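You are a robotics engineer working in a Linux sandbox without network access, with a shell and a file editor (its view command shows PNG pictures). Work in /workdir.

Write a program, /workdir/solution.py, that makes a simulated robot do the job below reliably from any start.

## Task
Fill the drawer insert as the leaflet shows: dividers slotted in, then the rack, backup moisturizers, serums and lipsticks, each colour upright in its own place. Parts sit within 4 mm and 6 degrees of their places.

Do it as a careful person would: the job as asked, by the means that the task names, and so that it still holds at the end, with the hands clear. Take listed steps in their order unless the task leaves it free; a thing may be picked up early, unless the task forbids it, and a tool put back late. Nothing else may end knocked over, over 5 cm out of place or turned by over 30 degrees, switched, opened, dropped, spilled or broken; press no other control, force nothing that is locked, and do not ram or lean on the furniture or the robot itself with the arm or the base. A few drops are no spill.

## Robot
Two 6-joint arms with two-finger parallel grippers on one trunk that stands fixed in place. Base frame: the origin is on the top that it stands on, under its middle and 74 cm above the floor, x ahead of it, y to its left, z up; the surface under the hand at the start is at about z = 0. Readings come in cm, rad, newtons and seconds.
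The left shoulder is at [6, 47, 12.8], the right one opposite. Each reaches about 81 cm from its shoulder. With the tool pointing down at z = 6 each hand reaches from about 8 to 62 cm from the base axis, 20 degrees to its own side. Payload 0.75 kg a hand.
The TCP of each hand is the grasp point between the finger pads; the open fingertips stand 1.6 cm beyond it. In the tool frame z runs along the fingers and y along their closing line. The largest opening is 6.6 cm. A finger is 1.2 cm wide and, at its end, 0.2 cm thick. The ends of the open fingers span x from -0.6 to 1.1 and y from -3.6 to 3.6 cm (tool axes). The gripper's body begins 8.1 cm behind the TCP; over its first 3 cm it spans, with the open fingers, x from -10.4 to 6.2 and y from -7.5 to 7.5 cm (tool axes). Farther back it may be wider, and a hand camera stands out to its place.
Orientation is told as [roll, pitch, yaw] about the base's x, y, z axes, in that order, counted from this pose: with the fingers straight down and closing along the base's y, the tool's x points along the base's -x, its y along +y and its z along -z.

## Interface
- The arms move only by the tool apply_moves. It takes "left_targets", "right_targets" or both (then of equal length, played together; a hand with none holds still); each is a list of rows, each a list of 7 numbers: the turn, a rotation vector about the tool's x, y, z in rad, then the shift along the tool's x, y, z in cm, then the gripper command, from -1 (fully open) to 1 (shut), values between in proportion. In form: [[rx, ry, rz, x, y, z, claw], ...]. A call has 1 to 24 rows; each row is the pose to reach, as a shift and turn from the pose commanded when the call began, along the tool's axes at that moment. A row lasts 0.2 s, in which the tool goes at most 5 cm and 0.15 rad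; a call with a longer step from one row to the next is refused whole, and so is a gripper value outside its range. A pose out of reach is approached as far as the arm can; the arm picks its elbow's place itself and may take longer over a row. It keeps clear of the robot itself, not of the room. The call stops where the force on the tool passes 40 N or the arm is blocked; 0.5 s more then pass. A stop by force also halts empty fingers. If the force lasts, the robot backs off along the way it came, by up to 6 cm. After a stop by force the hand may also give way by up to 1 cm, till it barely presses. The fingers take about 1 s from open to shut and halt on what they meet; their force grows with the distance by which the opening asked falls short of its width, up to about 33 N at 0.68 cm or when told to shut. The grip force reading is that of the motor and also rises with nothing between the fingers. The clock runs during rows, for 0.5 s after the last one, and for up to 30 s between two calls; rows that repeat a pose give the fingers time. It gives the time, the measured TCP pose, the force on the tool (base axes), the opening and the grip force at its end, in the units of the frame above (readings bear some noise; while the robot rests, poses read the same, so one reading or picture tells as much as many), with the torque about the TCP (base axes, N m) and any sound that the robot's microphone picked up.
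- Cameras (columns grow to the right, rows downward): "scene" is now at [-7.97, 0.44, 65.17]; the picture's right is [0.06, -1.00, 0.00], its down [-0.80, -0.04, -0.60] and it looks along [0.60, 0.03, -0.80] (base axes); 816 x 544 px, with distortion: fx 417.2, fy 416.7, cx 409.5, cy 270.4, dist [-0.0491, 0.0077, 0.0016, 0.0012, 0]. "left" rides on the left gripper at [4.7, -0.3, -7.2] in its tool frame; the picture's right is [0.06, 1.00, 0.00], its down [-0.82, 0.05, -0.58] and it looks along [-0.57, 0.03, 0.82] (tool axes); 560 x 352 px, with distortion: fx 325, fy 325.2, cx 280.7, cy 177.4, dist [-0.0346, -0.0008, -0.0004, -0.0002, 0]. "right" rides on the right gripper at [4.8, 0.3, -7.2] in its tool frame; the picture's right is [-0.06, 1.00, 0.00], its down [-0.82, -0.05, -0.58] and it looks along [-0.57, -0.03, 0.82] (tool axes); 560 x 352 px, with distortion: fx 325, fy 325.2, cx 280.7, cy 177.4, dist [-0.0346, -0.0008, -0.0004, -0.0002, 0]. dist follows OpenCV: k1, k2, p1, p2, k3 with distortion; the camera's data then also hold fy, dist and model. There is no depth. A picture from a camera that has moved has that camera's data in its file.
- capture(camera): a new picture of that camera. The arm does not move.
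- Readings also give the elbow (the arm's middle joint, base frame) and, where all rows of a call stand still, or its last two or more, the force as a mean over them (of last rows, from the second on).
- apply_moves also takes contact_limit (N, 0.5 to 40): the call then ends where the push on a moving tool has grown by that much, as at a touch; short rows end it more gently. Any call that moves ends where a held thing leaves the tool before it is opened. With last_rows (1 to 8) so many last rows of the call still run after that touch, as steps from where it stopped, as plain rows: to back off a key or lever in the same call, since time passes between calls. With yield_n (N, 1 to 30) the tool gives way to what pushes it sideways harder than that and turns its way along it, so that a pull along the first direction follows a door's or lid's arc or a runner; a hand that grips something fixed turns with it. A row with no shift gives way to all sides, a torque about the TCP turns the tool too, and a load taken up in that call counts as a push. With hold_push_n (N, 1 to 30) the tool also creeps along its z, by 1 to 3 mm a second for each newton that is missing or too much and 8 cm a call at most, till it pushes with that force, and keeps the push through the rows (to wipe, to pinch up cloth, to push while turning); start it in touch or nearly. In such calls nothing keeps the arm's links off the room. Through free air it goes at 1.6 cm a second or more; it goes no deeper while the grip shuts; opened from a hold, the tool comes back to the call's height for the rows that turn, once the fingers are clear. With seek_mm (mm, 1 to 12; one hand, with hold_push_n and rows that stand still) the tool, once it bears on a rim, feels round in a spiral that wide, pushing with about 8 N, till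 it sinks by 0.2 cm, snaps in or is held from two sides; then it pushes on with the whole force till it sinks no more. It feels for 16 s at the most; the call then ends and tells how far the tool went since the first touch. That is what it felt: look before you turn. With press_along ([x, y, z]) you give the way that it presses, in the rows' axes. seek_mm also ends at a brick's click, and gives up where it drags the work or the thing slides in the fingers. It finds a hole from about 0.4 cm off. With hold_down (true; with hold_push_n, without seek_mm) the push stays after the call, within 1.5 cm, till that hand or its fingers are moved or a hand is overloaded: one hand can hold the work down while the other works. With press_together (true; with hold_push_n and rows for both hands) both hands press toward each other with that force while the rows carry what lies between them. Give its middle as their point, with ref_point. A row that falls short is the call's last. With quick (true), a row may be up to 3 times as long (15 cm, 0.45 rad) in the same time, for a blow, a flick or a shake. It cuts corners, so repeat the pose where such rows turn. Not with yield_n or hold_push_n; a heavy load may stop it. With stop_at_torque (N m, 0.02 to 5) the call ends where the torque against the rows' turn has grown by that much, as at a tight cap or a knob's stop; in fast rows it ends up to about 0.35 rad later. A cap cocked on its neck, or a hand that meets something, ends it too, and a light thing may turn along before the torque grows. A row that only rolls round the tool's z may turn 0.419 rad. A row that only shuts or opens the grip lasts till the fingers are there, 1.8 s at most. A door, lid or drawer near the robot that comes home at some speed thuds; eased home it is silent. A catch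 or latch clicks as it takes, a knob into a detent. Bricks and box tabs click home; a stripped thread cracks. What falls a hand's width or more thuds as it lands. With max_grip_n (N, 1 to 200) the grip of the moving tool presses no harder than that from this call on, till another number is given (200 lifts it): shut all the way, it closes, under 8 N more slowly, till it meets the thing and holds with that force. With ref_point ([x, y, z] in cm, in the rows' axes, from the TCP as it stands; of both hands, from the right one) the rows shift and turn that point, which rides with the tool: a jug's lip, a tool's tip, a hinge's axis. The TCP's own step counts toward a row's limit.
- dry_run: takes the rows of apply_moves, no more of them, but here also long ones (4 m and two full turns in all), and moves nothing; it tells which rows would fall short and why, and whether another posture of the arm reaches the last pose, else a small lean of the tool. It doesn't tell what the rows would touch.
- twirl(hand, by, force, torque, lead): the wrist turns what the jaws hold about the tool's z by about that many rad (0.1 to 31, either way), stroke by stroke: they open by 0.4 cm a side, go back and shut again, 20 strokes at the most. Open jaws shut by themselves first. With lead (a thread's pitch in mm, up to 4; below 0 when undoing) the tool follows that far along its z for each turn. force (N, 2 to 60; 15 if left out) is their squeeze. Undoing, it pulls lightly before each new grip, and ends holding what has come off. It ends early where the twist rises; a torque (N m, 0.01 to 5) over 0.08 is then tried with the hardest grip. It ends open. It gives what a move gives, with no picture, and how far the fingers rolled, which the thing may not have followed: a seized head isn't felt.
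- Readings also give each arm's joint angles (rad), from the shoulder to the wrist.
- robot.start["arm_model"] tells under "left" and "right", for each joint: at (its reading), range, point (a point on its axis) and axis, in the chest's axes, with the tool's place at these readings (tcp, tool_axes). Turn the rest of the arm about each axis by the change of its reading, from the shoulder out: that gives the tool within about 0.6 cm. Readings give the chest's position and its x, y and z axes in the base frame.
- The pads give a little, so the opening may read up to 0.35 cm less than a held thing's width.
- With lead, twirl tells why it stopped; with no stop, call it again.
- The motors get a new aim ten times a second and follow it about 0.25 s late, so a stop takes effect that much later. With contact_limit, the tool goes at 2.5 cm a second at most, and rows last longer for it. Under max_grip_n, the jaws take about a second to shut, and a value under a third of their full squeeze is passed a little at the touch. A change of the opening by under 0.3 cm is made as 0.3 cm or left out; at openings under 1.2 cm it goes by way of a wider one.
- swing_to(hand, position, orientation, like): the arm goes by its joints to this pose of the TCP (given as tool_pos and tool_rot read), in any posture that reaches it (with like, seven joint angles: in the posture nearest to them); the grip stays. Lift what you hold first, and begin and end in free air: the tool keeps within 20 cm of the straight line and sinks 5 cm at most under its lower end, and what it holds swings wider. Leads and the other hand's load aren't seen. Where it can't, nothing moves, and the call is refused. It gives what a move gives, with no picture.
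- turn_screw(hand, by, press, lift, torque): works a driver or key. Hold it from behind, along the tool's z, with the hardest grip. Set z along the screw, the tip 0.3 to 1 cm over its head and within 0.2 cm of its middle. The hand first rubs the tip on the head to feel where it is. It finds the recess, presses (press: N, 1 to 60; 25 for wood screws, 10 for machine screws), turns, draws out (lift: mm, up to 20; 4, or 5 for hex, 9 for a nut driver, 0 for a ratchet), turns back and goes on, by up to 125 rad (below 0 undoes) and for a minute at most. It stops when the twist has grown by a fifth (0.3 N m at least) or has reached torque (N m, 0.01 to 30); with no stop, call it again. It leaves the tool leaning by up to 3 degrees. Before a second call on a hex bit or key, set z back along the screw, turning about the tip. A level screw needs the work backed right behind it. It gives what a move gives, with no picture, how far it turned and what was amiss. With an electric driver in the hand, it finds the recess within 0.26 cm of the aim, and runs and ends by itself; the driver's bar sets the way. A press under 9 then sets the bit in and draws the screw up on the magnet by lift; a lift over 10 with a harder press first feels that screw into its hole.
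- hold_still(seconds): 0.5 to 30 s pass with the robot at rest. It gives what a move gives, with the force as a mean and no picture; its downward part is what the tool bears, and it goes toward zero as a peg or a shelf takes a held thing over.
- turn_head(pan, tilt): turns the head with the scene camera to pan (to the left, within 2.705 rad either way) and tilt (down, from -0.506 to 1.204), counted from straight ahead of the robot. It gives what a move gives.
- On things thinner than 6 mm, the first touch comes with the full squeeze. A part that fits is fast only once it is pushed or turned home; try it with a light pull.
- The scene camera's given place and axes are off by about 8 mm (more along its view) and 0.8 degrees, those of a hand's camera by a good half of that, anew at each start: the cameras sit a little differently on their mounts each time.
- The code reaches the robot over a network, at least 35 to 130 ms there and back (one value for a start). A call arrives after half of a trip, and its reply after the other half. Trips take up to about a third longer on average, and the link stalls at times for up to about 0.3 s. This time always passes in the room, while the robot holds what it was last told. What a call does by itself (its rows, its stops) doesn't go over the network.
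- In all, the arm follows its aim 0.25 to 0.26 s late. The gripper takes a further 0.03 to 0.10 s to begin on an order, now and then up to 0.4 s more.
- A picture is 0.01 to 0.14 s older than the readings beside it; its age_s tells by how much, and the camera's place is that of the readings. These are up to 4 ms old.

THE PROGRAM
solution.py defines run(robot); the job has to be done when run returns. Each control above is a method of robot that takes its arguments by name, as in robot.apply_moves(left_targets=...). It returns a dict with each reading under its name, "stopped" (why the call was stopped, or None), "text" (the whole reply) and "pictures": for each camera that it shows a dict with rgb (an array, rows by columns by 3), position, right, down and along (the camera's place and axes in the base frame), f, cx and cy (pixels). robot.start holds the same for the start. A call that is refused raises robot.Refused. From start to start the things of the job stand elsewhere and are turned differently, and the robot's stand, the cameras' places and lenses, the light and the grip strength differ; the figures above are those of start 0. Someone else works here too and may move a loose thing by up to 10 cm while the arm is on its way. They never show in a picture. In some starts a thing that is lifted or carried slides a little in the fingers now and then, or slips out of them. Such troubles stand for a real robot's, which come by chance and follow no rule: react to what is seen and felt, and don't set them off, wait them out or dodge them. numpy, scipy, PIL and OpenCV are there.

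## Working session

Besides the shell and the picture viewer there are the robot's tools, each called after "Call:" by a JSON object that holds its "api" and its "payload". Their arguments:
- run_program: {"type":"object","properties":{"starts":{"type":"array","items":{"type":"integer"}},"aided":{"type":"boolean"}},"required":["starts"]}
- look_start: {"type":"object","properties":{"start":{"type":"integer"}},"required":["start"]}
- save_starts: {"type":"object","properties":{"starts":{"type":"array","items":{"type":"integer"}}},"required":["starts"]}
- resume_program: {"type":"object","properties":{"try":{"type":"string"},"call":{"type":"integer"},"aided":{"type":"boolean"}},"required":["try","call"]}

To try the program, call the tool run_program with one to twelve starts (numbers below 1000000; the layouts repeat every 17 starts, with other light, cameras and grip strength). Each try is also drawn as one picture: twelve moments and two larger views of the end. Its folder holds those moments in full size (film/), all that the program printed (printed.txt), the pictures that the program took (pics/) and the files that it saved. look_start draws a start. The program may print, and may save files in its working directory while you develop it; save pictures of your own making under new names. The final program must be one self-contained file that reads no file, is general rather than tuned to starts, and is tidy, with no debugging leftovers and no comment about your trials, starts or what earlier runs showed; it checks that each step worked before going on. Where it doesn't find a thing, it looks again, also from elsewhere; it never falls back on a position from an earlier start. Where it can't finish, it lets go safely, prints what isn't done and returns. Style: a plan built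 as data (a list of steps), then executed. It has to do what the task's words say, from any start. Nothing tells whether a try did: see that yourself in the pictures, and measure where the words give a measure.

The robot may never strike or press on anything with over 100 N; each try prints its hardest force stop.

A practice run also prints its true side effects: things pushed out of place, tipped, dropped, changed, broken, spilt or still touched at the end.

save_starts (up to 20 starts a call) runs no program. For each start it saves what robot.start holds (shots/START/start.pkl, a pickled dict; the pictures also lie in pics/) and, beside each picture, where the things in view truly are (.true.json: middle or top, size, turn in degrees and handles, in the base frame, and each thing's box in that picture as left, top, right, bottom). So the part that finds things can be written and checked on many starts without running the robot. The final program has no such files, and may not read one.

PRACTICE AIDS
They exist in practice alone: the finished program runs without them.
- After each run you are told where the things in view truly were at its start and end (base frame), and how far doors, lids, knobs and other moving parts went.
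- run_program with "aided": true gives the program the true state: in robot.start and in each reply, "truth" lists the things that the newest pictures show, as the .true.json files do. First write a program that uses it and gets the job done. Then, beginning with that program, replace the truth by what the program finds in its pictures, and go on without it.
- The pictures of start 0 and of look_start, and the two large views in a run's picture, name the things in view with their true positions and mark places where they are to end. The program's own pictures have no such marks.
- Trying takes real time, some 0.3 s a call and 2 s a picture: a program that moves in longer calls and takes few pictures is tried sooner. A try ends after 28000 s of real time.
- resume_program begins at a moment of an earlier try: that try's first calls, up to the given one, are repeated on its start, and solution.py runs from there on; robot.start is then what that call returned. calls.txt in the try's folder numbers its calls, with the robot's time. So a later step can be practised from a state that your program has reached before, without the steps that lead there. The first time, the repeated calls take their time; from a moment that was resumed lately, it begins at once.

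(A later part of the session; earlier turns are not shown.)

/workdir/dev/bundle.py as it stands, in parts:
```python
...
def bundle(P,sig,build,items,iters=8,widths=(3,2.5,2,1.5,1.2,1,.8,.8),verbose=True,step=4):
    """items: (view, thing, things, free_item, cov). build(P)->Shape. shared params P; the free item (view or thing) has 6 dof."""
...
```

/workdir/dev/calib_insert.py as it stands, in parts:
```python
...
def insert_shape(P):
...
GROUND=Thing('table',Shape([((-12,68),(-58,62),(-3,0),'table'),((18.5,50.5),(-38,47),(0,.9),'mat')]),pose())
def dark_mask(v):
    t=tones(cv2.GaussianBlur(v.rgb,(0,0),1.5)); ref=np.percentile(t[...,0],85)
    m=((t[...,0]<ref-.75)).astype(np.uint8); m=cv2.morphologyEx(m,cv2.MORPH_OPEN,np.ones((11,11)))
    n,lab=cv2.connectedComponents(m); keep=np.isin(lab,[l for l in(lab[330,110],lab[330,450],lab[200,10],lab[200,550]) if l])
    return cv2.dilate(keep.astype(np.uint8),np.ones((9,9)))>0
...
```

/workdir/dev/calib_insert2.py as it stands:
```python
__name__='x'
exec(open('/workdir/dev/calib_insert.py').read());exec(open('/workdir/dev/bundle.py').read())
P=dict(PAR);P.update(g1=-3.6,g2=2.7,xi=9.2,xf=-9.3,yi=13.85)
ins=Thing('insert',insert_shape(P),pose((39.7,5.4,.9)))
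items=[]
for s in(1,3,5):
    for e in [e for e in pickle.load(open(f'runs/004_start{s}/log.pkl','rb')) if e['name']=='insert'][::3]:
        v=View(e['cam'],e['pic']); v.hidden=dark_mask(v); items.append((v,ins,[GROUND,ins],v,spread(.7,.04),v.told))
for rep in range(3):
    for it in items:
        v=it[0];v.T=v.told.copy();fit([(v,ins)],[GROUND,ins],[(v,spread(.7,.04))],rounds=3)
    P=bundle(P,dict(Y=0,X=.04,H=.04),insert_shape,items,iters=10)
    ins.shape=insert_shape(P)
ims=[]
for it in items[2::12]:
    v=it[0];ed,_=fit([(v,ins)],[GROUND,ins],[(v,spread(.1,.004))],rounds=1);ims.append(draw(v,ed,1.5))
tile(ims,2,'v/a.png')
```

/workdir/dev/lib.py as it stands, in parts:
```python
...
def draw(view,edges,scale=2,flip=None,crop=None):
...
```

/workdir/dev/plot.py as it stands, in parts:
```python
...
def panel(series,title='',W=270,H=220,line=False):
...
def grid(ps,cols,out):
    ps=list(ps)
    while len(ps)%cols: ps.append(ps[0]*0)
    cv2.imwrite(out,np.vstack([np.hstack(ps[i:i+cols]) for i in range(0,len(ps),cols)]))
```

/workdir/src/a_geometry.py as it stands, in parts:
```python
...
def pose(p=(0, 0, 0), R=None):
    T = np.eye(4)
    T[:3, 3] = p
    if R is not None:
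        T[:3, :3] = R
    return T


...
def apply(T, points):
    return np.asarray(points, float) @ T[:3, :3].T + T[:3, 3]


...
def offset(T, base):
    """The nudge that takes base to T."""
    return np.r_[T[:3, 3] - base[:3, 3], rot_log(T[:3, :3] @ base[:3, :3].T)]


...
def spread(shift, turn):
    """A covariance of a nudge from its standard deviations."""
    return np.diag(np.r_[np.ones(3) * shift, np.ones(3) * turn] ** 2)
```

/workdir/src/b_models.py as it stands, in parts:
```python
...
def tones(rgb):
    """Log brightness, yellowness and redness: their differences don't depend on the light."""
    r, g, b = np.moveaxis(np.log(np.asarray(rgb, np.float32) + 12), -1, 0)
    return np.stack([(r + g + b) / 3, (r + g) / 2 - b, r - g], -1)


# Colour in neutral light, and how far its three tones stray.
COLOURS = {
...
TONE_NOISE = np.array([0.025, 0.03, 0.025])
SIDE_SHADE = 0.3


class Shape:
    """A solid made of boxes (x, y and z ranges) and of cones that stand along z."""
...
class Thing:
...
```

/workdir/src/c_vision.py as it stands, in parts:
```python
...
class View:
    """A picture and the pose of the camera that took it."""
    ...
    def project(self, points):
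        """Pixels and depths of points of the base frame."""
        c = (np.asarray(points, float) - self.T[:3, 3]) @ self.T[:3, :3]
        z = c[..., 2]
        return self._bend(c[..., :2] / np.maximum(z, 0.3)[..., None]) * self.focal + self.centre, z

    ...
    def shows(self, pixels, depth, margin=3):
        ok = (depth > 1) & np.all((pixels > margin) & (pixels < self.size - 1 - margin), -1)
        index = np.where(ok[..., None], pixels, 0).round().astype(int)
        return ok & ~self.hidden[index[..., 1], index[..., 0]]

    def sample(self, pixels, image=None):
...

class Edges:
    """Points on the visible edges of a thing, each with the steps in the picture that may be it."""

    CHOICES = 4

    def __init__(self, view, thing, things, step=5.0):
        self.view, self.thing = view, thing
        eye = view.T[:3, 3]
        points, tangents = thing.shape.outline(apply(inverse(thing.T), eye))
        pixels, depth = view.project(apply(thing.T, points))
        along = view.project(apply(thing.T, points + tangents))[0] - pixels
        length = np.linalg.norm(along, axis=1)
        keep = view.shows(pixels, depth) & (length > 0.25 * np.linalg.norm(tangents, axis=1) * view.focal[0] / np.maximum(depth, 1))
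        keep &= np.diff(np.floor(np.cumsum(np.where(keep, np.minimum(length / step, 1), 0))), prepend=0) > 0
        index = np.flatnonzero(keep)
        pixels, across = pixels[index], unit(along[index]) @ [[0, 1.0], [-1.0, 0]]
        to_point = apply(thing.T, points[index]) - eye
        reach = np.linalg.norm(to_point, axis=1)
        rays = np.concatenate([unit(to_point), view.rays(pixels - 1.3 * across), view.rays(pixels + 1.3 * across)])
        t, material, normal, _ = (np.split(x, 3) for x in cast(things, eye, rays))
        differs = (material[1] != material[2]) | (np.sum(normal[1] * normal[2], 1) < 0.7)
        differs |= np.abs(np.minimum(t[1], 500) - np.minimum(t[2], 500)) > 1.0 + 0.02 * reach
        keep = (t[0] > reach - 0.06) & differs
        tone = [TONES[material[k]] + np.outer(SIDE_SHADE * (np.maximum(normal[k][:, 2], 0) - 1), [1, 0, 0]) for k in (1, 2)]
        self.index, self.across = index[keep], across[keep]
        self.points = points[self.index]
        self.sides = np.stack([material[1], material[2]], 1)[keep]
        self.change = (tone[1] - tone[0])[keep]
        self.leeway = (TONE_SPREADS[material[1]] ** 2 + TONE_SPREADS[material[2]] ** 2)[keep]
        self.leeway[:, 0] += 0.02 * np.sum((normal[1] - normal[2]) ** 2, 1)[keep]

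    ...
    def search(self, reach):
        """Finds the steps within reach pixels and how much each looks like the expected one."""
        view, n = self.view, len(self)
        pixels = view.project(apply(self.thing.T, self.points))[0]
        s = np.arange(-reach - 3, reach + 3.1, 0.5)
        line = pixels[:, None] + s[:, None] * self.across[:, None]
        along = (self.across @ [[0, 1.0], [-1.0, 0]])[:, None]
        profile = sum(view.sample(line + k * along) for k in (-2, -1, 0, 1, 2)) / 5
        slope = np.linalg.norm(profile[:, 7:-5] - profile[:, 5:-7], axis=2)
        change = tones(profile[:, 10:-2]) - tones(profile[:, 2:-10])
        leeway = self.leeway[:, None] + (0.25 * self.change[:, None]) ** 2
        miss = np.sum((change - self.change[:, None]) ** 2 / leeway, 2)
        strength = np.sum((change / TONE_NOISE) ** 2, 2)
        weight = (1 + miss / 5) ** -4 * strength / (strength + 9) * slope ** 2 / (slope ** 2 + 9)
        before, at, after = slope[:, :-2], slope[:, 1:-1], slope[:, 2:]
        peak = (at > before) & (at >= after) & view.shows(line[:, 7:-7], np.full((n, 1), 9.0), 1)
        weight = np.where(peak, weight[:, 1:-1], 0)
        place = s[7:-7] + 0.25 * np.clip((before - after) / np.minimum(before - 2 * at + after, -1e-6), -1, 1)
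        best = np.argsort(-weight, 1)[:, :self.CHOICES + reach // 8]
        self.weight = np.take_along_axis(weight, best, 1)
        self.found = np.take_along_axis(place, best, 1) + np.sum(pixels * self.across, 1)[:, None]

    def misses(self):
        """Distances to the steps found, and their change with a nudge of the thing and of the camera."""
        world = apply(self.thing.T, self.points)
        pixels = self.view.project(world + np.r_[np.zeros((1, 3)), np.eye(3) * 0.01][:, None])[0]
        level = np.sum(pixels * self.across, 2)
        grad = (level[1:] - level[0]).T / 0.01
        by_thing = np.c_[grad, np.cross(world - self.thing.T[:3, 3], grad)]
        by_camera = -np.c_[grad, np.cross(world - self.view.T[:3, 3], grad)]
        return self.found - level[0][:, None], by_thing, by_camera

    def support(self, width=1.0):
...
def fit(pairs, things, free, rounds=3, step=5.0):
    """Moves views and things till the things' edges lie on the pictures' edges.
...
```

View /workdir/v/a.png

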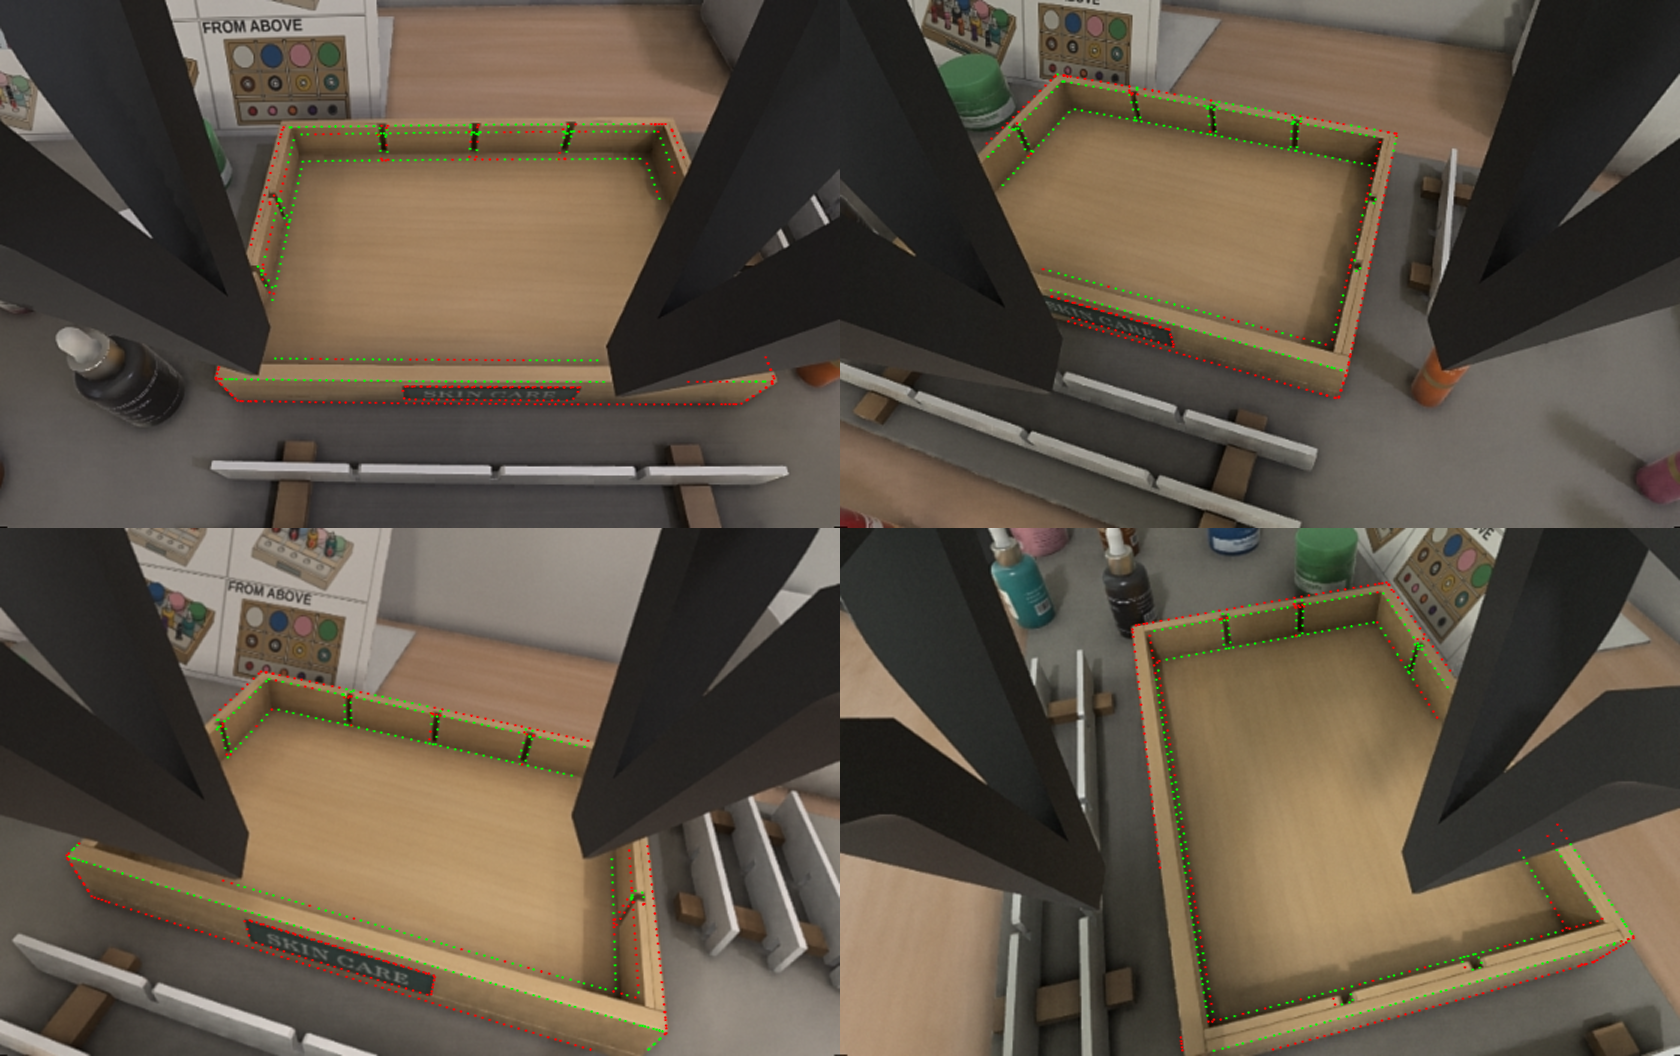

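```bash
cd /workdir; cat > dev/t1.py <<'EOF'
__name__='x'
exec(open('/workdir/dev/calib_insert.py').read())
P={'X': 10.247,'Y':14.9, 'H': 3.568, 'xi': 9.382, 'xf': -9.029, 'yi': 13.795, 'floor': 0.779, 'g1': -3.292, 'g2': 2.672, 'gy': 7.087, 'gw': 0.27, 'gd': 0.599, 'lw': 4.819, 'l0': 0.755, 'l1': 2.808, 'ch': 0.12}
ins=Thing('insert',insert_shape(P),pose((39.7,5.4,.9)))
names=list(COLOURS)
for s in(1,3,5):
  st={}
  for e in [e for e in pickle.load(open(f'runs/004_start{s}/log.pkl','rb')) if e['name']=='insert'][::6]:
    v=View(e['cam'],e['pic']); v.hidden=dark_mask(v)
    ed=fit([(v,ins)],[GROUND,ins],[(v,spread(.7,.04))],rounds=3)[0][0]
    px=v.project(apply(ins.T,ed.points))[0]
    ch=tones(v.sample(px+3*ed.across))-tones(v.sample(px-3*ed.across))
    for (a,b),c,x in zip(ed.sides,ch,ed.change):
        if a>b: a,b,c,x=b,a,-c,-x
        st.setdefault((names[a],names[b]),[]).append(np.r_[c,x])
  for k,a in st.items(): print(s,k,len(a),np.median(a,0),np.std(a,0)[:3])
EOF
python3 dev/t1.py
```

```text
1 ('wood', 'wood') 2162 [ 0.142 -0.007  0.004  0.3    0.     0.   ] [0.287 0.069 0.031]
1 ('wood', 'groove') 483 [-0.448  0.042  0.018 -0.607  0.043  0.043] [0.404 0.1   0.042]
1 ('mat', 'wood') 908 [ 0.183  0.237  0.103 -0.16   0.436  0.183] [0.263 0.098 0.059]
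1 ('table', 'wood') 449 [ 0.089  0.094  0.001 -0.105  0.184 -0.007] [0.25  0.088 0.065]
1 ('groove', 'groove') 101 [ 0.557 -0.141 -0.045  0.3    0.     0.   ] [0.522 0.124 0.05 ]
1 ('wood', 'label') 549 [-0.487 -0.311 -0.234 -0.745 -0.62  -0.676] [0.273 0.112 0.085]
1 ('table', 'groove') 22 [-0.267  0.158  0.025 -0.712  0.227  0.037] [0.177 0.112 0.077]
3 ('wood', 'wood') 1974 [ 0.162 -0.002  0.001  0.     0.     0.   ] [0.315 0.076 0.04 ]
3 ('wood', 'groove') 566 [-0.323  0.033  0.011 -0.607  0.043  0.043] [0.375 0.08  0.034]
3 ('mat', 'wood') 899 [ 0.235  0.231  0.103 -0.16   0.436  0.183] [0.312 0.105 0.053]
3 ('table', 'wood') 393 [ 0.093  0.085 -0.004 -0.105  0.184 -0.007] [0.204 0.096 0.072]
3 ('groove', 'groove') 101 [ 0.409 -0.064 -0.031  0.3    0.     0.   ] [0.512 0.148 0.061]
3 ('wood', 'label') 320 [-0.531 -0.362 -0.289 -0.745 -0.62  -0.676] [0.188 0.102 0.102]
3 ('table', 'groove') 13 [-0.417  0.157  0.079 -0.712  0.227  0.037] [0.25  0.111 0.072]
3 ('mat', 'label') 53 [ 0.127  0.006 -0.048 -0.905 -0.184 -0.493] [0.095 0.054 0.038]
3 ('mat', 'groove') 1 [-0.199  0.368  0.176 -0.466  0.479  0.226] [0. 0. 0.]
5 ('wood', 'wood') 1863 [ 0.035 -0.009 -0.001  0.     0.     0.   ] [0.272 0.065 0.029]
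5 ('wood', 'groove') 600 [-0.354  0.023  0.011 -0.607  0.043  0.043] [0.399 0.096 0.041]
5 ('mat', 'wood') 601 [0.289 0.239 0.112 0.14  0.436 0.183] [0.401 0.085 0.06 ]
5 ('table', 'wood') 414 [ 0.084  0.106  0.02  -0.105  0.184 -0.007] [0.244 0.09  0.064]
5 ('groove', 'groove') 116 [ 0.249 -0.01  -0.005  0.3    0.     0.   ] [0.579 0.144 0.055]
5 ('table', 'groove') 14 [-0.372  0.172  0.052 -0.712  0.227  0.037] [0.291 0.104 0.057]
5 ('mat', 'groove') 1 [-0.468  0.178  0.097 -0.466  0.479  0.226] [0. 0. 0.]
5 ('wood', 'label') 135 [-0.474 -0.343 -0.294 -0.745 -0.62  -0.676] [0.19  0.09  0.087]
```

```bash
cd /workdir; cat > dev/t1.py <<'EOF'
__name__='x'
exec(open('/workdir/dev/calib_insert.py').read());from plot import *
P={'X': 10.247,'Y':14.9, 'H': 3.568, 'xi': 9.382, 'xf': -9.029, 'yi': 13.795, 'floor': 0.779, 'g1': -3.292, 'g2': 2.672, 'gy': 7.087, 'gw': 0.27, 'gd': 0.599, 'lw': 4.819, 'l0': 0.755, 'l1': 2.808, 'ch': 0.12}
ins=Thing('insert',insert_shape(P),pose((39.7,5.4,.9)))
ps=[]
S=np.arange(-10,10.1,.5)
for s in(1,3,5):
 for cam in('left','right'):
  st=[]
  for e in [e for e in pickle.load(open(f'runs/004_start{s}/log.pkl','rb')) if e['name']=='insert' and e['cam']==cam][::4]:
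    v=View(e['cam'],e['pic']); v.hidden=dark_mask(v)
    ed=fit([(v,ins)],[GROUND,ins],[(v,spread(.7,.04))],rounds=3)[0][0]
    px=v.project(apply(ins.T,ed.points))[0]
    for p,a,sd,pt in zip(px,ed.across,ed.sides,ed.points):
        if set(sd)=={2,3} and pt[2]>3.4:
            pr=tones(v.sample(p+S[:,None]*a*(1 if sd[0]==2 else -1),v.rgb))
            g=np.abs(pr[2:,0]-pr[:-2,0]);k=np.argmax(g[14:25])+15-20
            st.append(np.roll(pr,-k,0))
  m=np.median(st,0)[5:-5];print(s,cam,len(st),m[0],m[-5])
  ps.append(panel([(S[5:-5],m[:,k]-m[0,k]) for k in range(3)],f'{s}{cam}',line=True))
grid(ps,6,'v/a.png')
EOF
PYTHONPATH=dev python3 dev/t1.py
```

```text
Traceback (most recent call last):
  File "/workdir/dev/t1.py", line 2, in <module>
    exec(open('/workdir/dev/calib_insert.py').read());from plot import *
    ~~~~^^^^^^^^^^^^^^^^^^^^^^^^^^^^^^^^^^^^^^^^^^^^^
  File "<string>", line 1, in <module>
  File "<string>", line 3, in <module>
  File "/workdir/src/a_geometry.py", line 1, in <module>
    import cv2
ModuleNotFoundError: No module named 'cv2'
```

View /workdir/v/a.png

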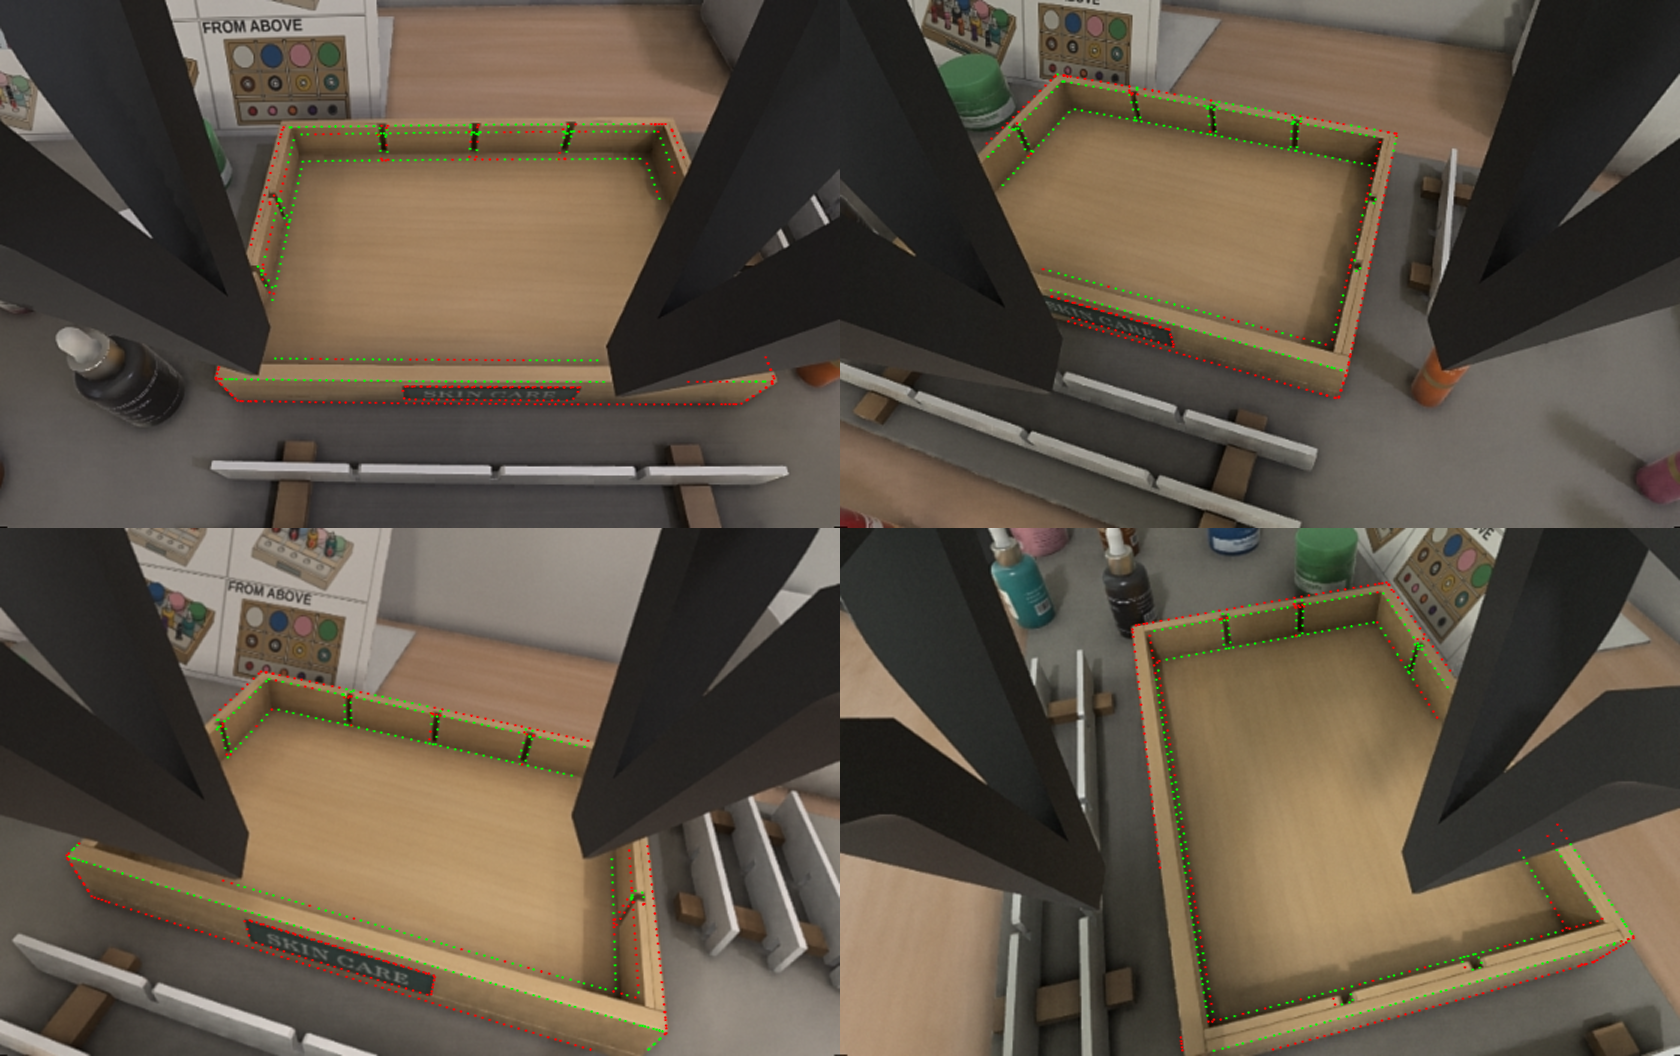

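```bash
cd /workdir; rm v/a.png; python3 dev/t1.py
```

```text
1 left 281 [4.408 0.092 0.061] [4.848 0.333 0.184]
1 right 389 [4.414 0.083 0.04 ] [4.827 0.378 0.181]
3 left 386 [4.602 0.066 0.025] [4.949 0.356 0.163]
3 right 298 [4.507 0.115 0.066] [4.919 0.403 0.196]
5 left 200 [4.429 0.114 0.027] [4.527 0.395 0.169]
5 right 180 [4.548 0.098 0.024] [4.87  0.391 0.161]
```

View /workdir/v/a.png

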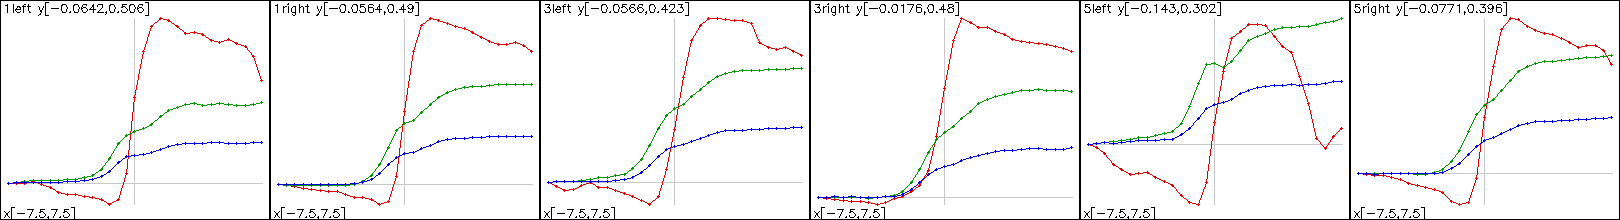

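```bash
cd /workdir; python3 - <<'EOF'
import re
p='src/b_models.py';s=open(p).read()
a=s.index('# Colour in neutral');b=s.index('TONE_NOISE')
s=s[:a]+'''# The three tones of each material next to a grey one, and how far they stray.
COLOURS = {
    'unknown': ((0.1, 0.08, 0.04), (0.8, 0.3, 0.25)),
    'table': ((0.35, 0.19, 0.14), (0.18, 0.05, 0.04)),
    'mat': ((-0.1, 0.02, 0.01), (0.22, 0.04, 0.03)),
    'wood': ((0.3, 0.3, 0.14), (0.13, 0.05, 0.03)),
    'groove': ((-0.2, 0.33, 0.15), (0.4, 0.1, 0.05)),
    'label': ((-0.3, -0.08, -0.19), (0.2, 0.08, 0.08)),
    'divider': ((0.55, 0.0, 0.0), (0.2, 0.07, 0.04)),
    'rack': ((0.55, 0.03, 0.01), (0.15, 0.04, 0.03)),
    'hole': ((0.1, 0.06, 0.02), (0.35, 0.08, 0.06)),
    'robot': ((-1.0, 0.0, 0.0), (0.35, 0.1, 0.08)),
}
MATERIAL = {name: k for k, name in enumerate(COLOURS)}
TONES = np.array([c for c, _ in COLOURS.values()])
TONE_SPREADS = np.array([s for _, s in COLOURS.values()])
'''+s[b:]
open(p,'w').write(s)
p='src/c_vision.py';s=open(p).read()
s=s.replace('''        change = tones(profile[:, 10:-2]) - tones(profile[:, 2:-10])
''','''        tone = tones(profile)
        change = tone[:, 12:] - tone[:, :-12]
        change[..., 0] = tone[:, 10:-2, 0] - tone[:, 2:-10, 0]
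''')
s=s.replace('''        self.leeway[:, 0] +=''','''        self.trust = np.where(t[1] + t[2] < 2 * reach, HOLLOW_TRUST, 1.0)[keep]
        self.leeway[:, 0] +=''')
s=s.replace('''class Edges:''','''HOLLOW_TRUST = 0.5


class Edges:''')
s=s.replace('''        by_camera = -np.c_[grad, np.cross(world - self.view.T[:3, 3], grad)]
        return self.found - level[0][:, None], by_thing, by_camera''','''        by_camera = -np.c_[grad, np.cross(world - self.view.T[:3, 3], grad)]
        trust = self.trust[:, None]
        return (self.found - level[0][:, None]) * trust, by_thing * trust, by_camera * trust''')
open(p,'w').write(s)
EOF
sed -i "s/^P=dict(PAR).*/P=dict(PAR);P.update(g1=-3.3,g2=2.67,xi=9.35,xf=-9.2,yi=13.85,floor=.7,gy=7.08,gw=.26,lw=4.8,l0=.8,ch=.11)/" dev/calib_insert2.py; rm v/a.png; python3 dev/calib_insert2.py
```

```text
9 0.613 {'X': 10.257, 'H': 3.582, 'xi': 9.391, 'xf': -9.048, 'yi': 13.814, 'floor': 0.636, 'g1': -3.259, 'g2': 2.701, 'gy': 7.09, 'gw': 0.232, 'gd': 0.588, 'lw': 4.812, 'l0': 0.779, 'l1': 2.844, 'ch': 0.039}
9 0.612 {'X': 10.24, 'H': 3.572, 'xi': 9.416, 'xf': -9.024, 'yi': 13.812, 'floor': 0.602, 'g1': -3.237, 'g2': 2.718, 'gy': 7.093, 'gw': 0.232, 'gd': 0.582, 'lw': 4.818, 'l0': 0.767, 'l1': 2.834, 'ch': 0.032}
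9 0.607 {'X': 10.236, 'H': 3.563, 'xi': 9.416, 'xf': -9.024, 'yi': 13.821, 'floor': 0.58, 'g1': -3.235, 'g2': 2.721, 'gy': 7.092, 'gw': 0.234, 'gd': 0.573, 'lw': 4.821, 'l0': 0.772, 'l1': 2.83, 'ch': 0.033}
```

View /workdir/v/a.png

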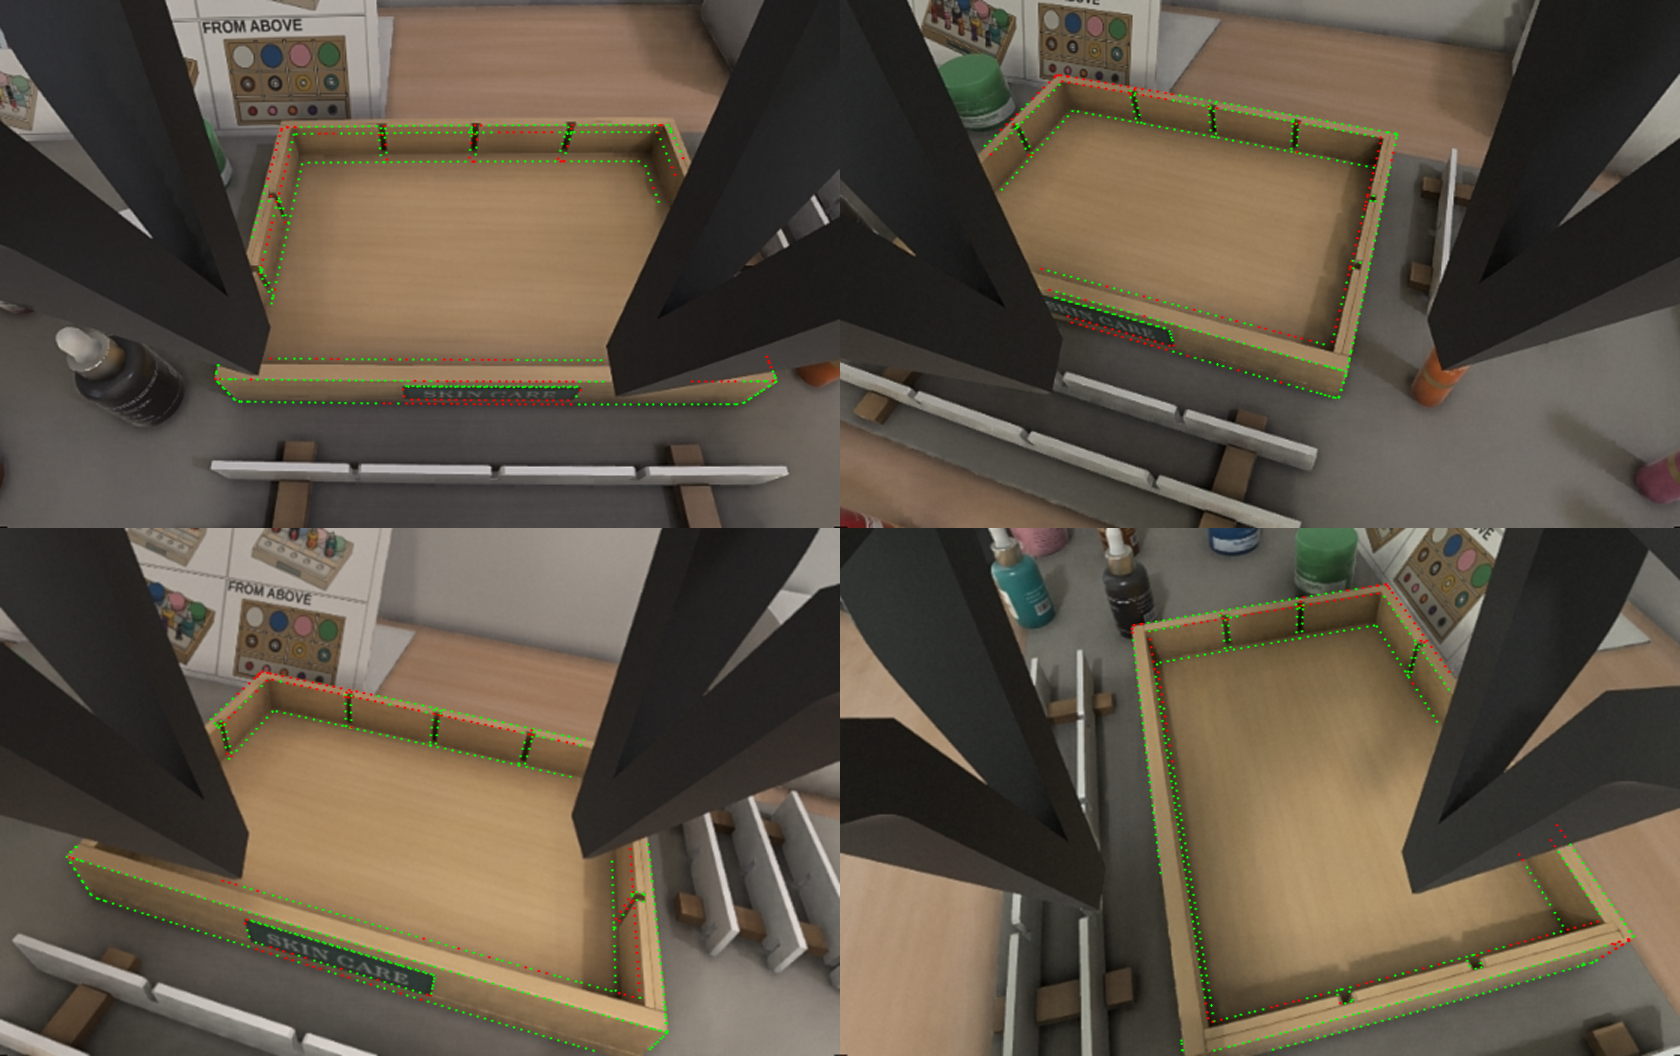

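```bash
cd /workdir; cat > dev/calib_insert2.py <<'EOF'
__name__='x'
exec(open('/workdir/dev/calib_insert.py').read());exec(open('/workdir/dev/bundle.py').read())
P=dict(X=10.3,Xb=10.3,Y=14.9,H=3.7,Hf=3.7,xi=9.2,xf=-9.2,yi=13.82,floor=.6,g1=-3.35,g2=2.6,gy=7.09,gw=.24,gd=.55,lw=4.81,l0=.8,l1=2.9,ch=.05,z0=0.)
KEYS=list(P)
def insert_shape(P):
    X,Xb,Y,H,Hf,xi,xf,yi,fl,g1,g2,gy,gw,gd,lw,l0,l1,ch,z0=[P[k] for k in KEYS]
    b=[((xf,xi),(-yi,yi),(z0,fl),'wood'),((-X,xf),(-Y,Y),(z0,H),'wood'),((xi,Xb),(-Y,Y),(z0,H),'wood')]
    b+=[((-X,Xb),(s*yi,s*Y),(z0,H),'wood') for s in(1,-1)]
    e=.004
    for w,z in((gw,(fl,H-.15)),(gw+ch,(H-.15,H+e))):
        b+=[((g-w,g+w),(s*(yi-e),s*(yi+gd)),z,'groove') for g in(g1,g2) for s in(1,-1)]
        b+=[((xi-e,xi+gd),(g-w,g+w),z,'groove') for g in(-gy,0,gy)]
    b+=[((-X-.03,-X),(-lw,lw),(l0,l1),'label')]
    return Shape(b)
ins=Thing('insert',insert_shape(P),pose((39.7,5.4,.9)))
items=[]
for s in(1,3,5):
    for e in [e for e in pickle.load(open(f'runs/004_start{s}/log.pkl','rb')) if e['name']=='insert'][::2]:
        v=View(e['cam'],e['pic']); v.hidden=dark_mask(v); items.append((v,ins,[GROUND,ins],v,spread(.7,.04),v.told))
for rep in range(3):
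    for it in items:
        v=it[0];v.T=v.told.copy();fit([(v,ins)],[GROUND,ins],[(v,spread(.7,.04))],rounds=3)
    P=bundle(P,dict(Y=0,X=0,H=0,Hf=0),insert_shape,items,iters=10,widths=(2,1.5,1.2,1,.8))
    ins.shape=insert_shape(P)
k=40
gx,gy=np.meshgrid(np.arange(12,-12,-1/k),np.arange(16,-16,-1/k),indexing='ij')
acc=np.zeros(gx.shape+(3,));W=np.zeros(gx.shape)
for it in items:
    v=it[0];px,z=v.project(apply(ins.T,np.stack([gx,gy,gx*0+3.7],-1)))
    w=v.shows(px,z)/z**4;c=v.sample(px,v.rgb);acc+=c*w[...,None];W+=w
im=np.clip(acc/W[...,None]*1.3,0,255).astype(np.uint8)[...,::-1].copy()
for x in range(-11,12): cv2.line(im,(0,(12-x)*k),(25,(12-x)*k),(0,255,255));cv2.putText(im,str(x),(0,(12-x)*k-2),0,.4,(0,255,255))
for y in range(-15,16): cv2.line(im,((16-y)*k,0),((16-y)*k,45),(0,255,255));cv2.putText(im,str(y),((16-y)*k+2,12),0,.4,(0,255,255))
cv2.imwrite('v/a.png',im)
EOF
rm v/a.png; python3 dev/calib_insert2.py
```

```text
9 0.62 {'Xb': 10.189, 'xi': 9.325, 'xf': -9.115, 'yi': 13.814, 'floor': 0.673, 'g1': -3.305, 'g2': 2.645, 'gy': 7.083, 'gw': 0.232, 'gd': 0.587, 'lw': 4.817, 'l0': 0.879, 'l1': 2.962, 'ch': 0.036, 'z0': 0.098}
9 0.618 {'Xb': 10.197, 'xi': 9.344, 'xf': -9.093, 'yi': 13.805, 'floor': 0.7, 'g1': -3.303, 'g2': 2.652, 'gy': 7.086, 'gw': 0.231, 'gd': 0.603, 'lw': 4.815, 'l0': 0.899, 'l1': 2.972, 'ch': 0.038, 'z0': 0.113}
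9 0.624 {'Xb': 10.201, 'xi': 9.344, 'xf': -9.076, 'yi': 13.807, 'floor': 0.709, 'g1': -3.3, 'g2': 2.655, 'gy': 7.086, 'gw': 0.23, 'gd': 0.599, 'lw': 4.82, 'l0': 0.881, 'l1': 2.961, 'ch': 0.038, 'z0': 0.104}
```

View /workdir/v/a.png

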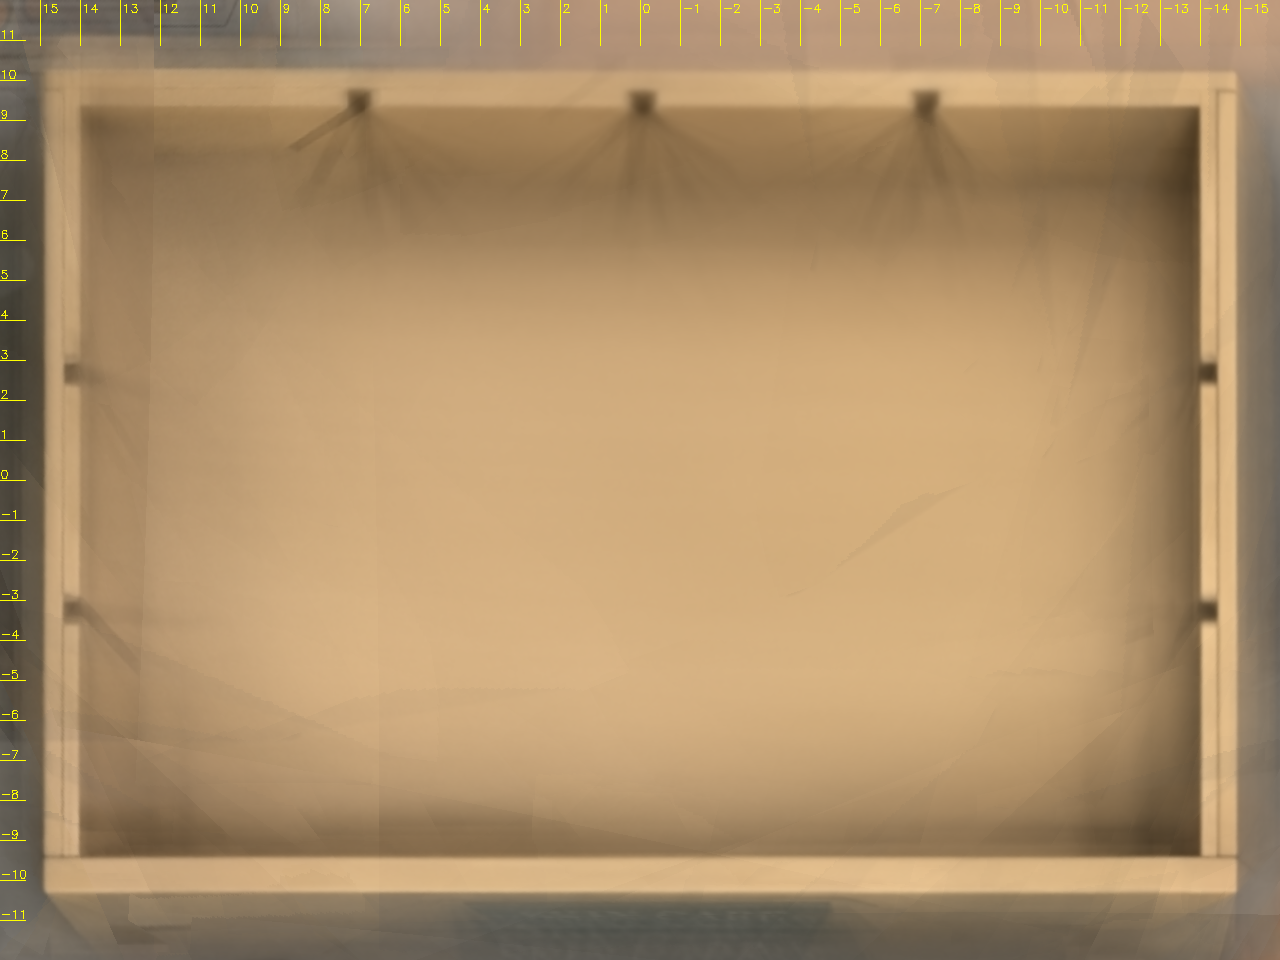

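```bash
cd /workdir; python3 - <<'EOF'
p='src/c_vision.py';s=open(p).read()
s=s.replace('''        differs |= np.abs(np.minimum(t[1], 500) - np.minimum(t[2], 500)) > 1.0 + 0.02 * reach
        keep = (t[0] > reach - 0.06) & differs
''','''        drop = np.minimum(t[1], 500) - np.minimum(t[2], 500)
        drop = np.sign(drop) * (np.abs(drop) > 1.0 + 0.02 * reach)
        keep = (t[0] > reach - 0.06) & (differs | (drop != 0))
''')
s=s.replace('''        self.change = (tone[1] - tone[0])[keep]
''','''        self.change = (tone[1] - tone[0] + np.outer(drop * DROP_SHADE, [1, 0, 0]))[keep]
''')
s=s.replace('''        self.leeway[:, 0] += 0.02 * np.sum((normal[1] - normal[2]) ** 2, 1)[keep]''','''        self.leeway[:, 0] += 0.03 * (np.sum((normal[1] - normal[2]) ** 2, 1) + np.abs(drop))[keep]''')
s=s.replace('''        weight = (1 + miss / 5) ** -4 * strength / (strength + 9) * slope ** 2 / (slope ** 2 + 9)
''','''        rival = cv2.dilate(slope, np.ones((1, 13), np.uint8))
        crisp = slope - 0.5 * cv2.blur(slope, (13, 1))
        crisp = np.maximum(crisp, 0) ** 2
        weight = (1 + miss / 6) ** -3 * strength / (strength + 9) * crisp / (crisp + 6 + (0.2 * rival) ** 2)
''')
open(p,'w').write(s)
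p='src/b_models.py';s=open(p).read()
s=s.replace("SIDE_SHADE = 0.3\n","SIDE_SHADE = 0.3\nDROP_SHADE = 0.15\n").replace("'mat': ((-0.1,","'mat': ((0.0,")
open(p,'w').write(s)
EOF
sed -i "s/^P=dict(X=10.3.*/P=dict(X=10.3,Xb=10.25,Y=14.9,H=3.7,Hf=3.7,xi=9.35,xf=-9.4,yi=14.0,floor=.6,g1=-3.28,g2=2.68,gy=7.09,gw=.24,gd=.4,lw=4.81,l0=.9,l1=2.96,ch=.1,z0=0.05)/" dev/calib_insert2.py; cat >> dev/calib_insert2.py <<'EOF'
pickle.dump(P,open('dev/P.pkl','wb'))
log=[e for e in pickle.load(open('runs/005_start2/log.pkl','rb')) if e['name']=='close']
ims=[]
ins.T=pose((39.0,5.2,.9))
for k,crop in((0,(230,140,330,230)),(1,(230,90,330,180)),(5,(230,50,330,140)),(4,(270,130,370,220))):
    e=log[k];v=View(e['cam'],e['pic']); v.hidden=dark_mask(v);ed,_=fit([(v,ins)],[GROUND,ins],[(v,spread(.7,.04))],rounds=4);ims.append(draw(v,ed,4,crop=crop));print(offset(v.T,v.told))
ins.T=pose((39.7,5.4,.9))
a=np.hstack(ims);ims=[]
for it in (items[3],items[18]):
    v=it[0];ed,_=fit([(v,ins)],[GROUND,ins],[(v,spread(.1,.004))],rounds=1);ims.append(draw(v,ed,800/560))
cv2.imwrite('v/b.png',np.vstack([a,np.hstack(ims)]))
EOF
rm v/a.png v/b.png; python3 dev/calib_insert2.py
```

```text
9 0.748 {'Xb': 10.303, 'xi': 9.426, 'xf': -9.428, 'yi': 14.0, 'floor': 0.799, 'g1': -3.239, 'g2': 2.756, 'gy': 7.106, 'gw': 0.234, 'gd': 0.418, 'lw': 4.817, 'l0': 0.863, 'l1': 2.957, 'ch': 0.032, 'z0': 0.072}
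9 0.751 {'Xb': 10.299, 'xi': 9.423, 'xf': -9.427, 'yi': 14.0, 'floor': 0.804, 'g1': -3.24, 'g2': 2.755, 'gy': 7.105, 'gw': 0.233, 'gd': 0.417, 'lw': 4.815, 'l0': 0.865, 'l1': 2.957, 'ch': 0.033, 'z0': 0.077}
9 0.75 {'Xb': 10.299, 'xi': 9.423, 'xf': -9.427, 'yi': 14.0, 'floor': 0.805, 'g1': -3.24, 'g2': 2.754, 'gy': 7.106, 'gw': 0.234, 'gd': 0.419, 'lw': 4.816, 'l0': 0.864, 'l1': 2.956, 'ch': 0.032, 'z0': 0.073}
[ 0.396  0.267  0.006  0.031  0.011 -0.026]
[ 0.125  0.371 -0.168  0.03  -0.017 -0.039]
[ 0.471  0.68   0.019  0.006  0.013 -0.045]
[-0.109  0.177 -0.278  0.044 -0.003 -0.044]
```

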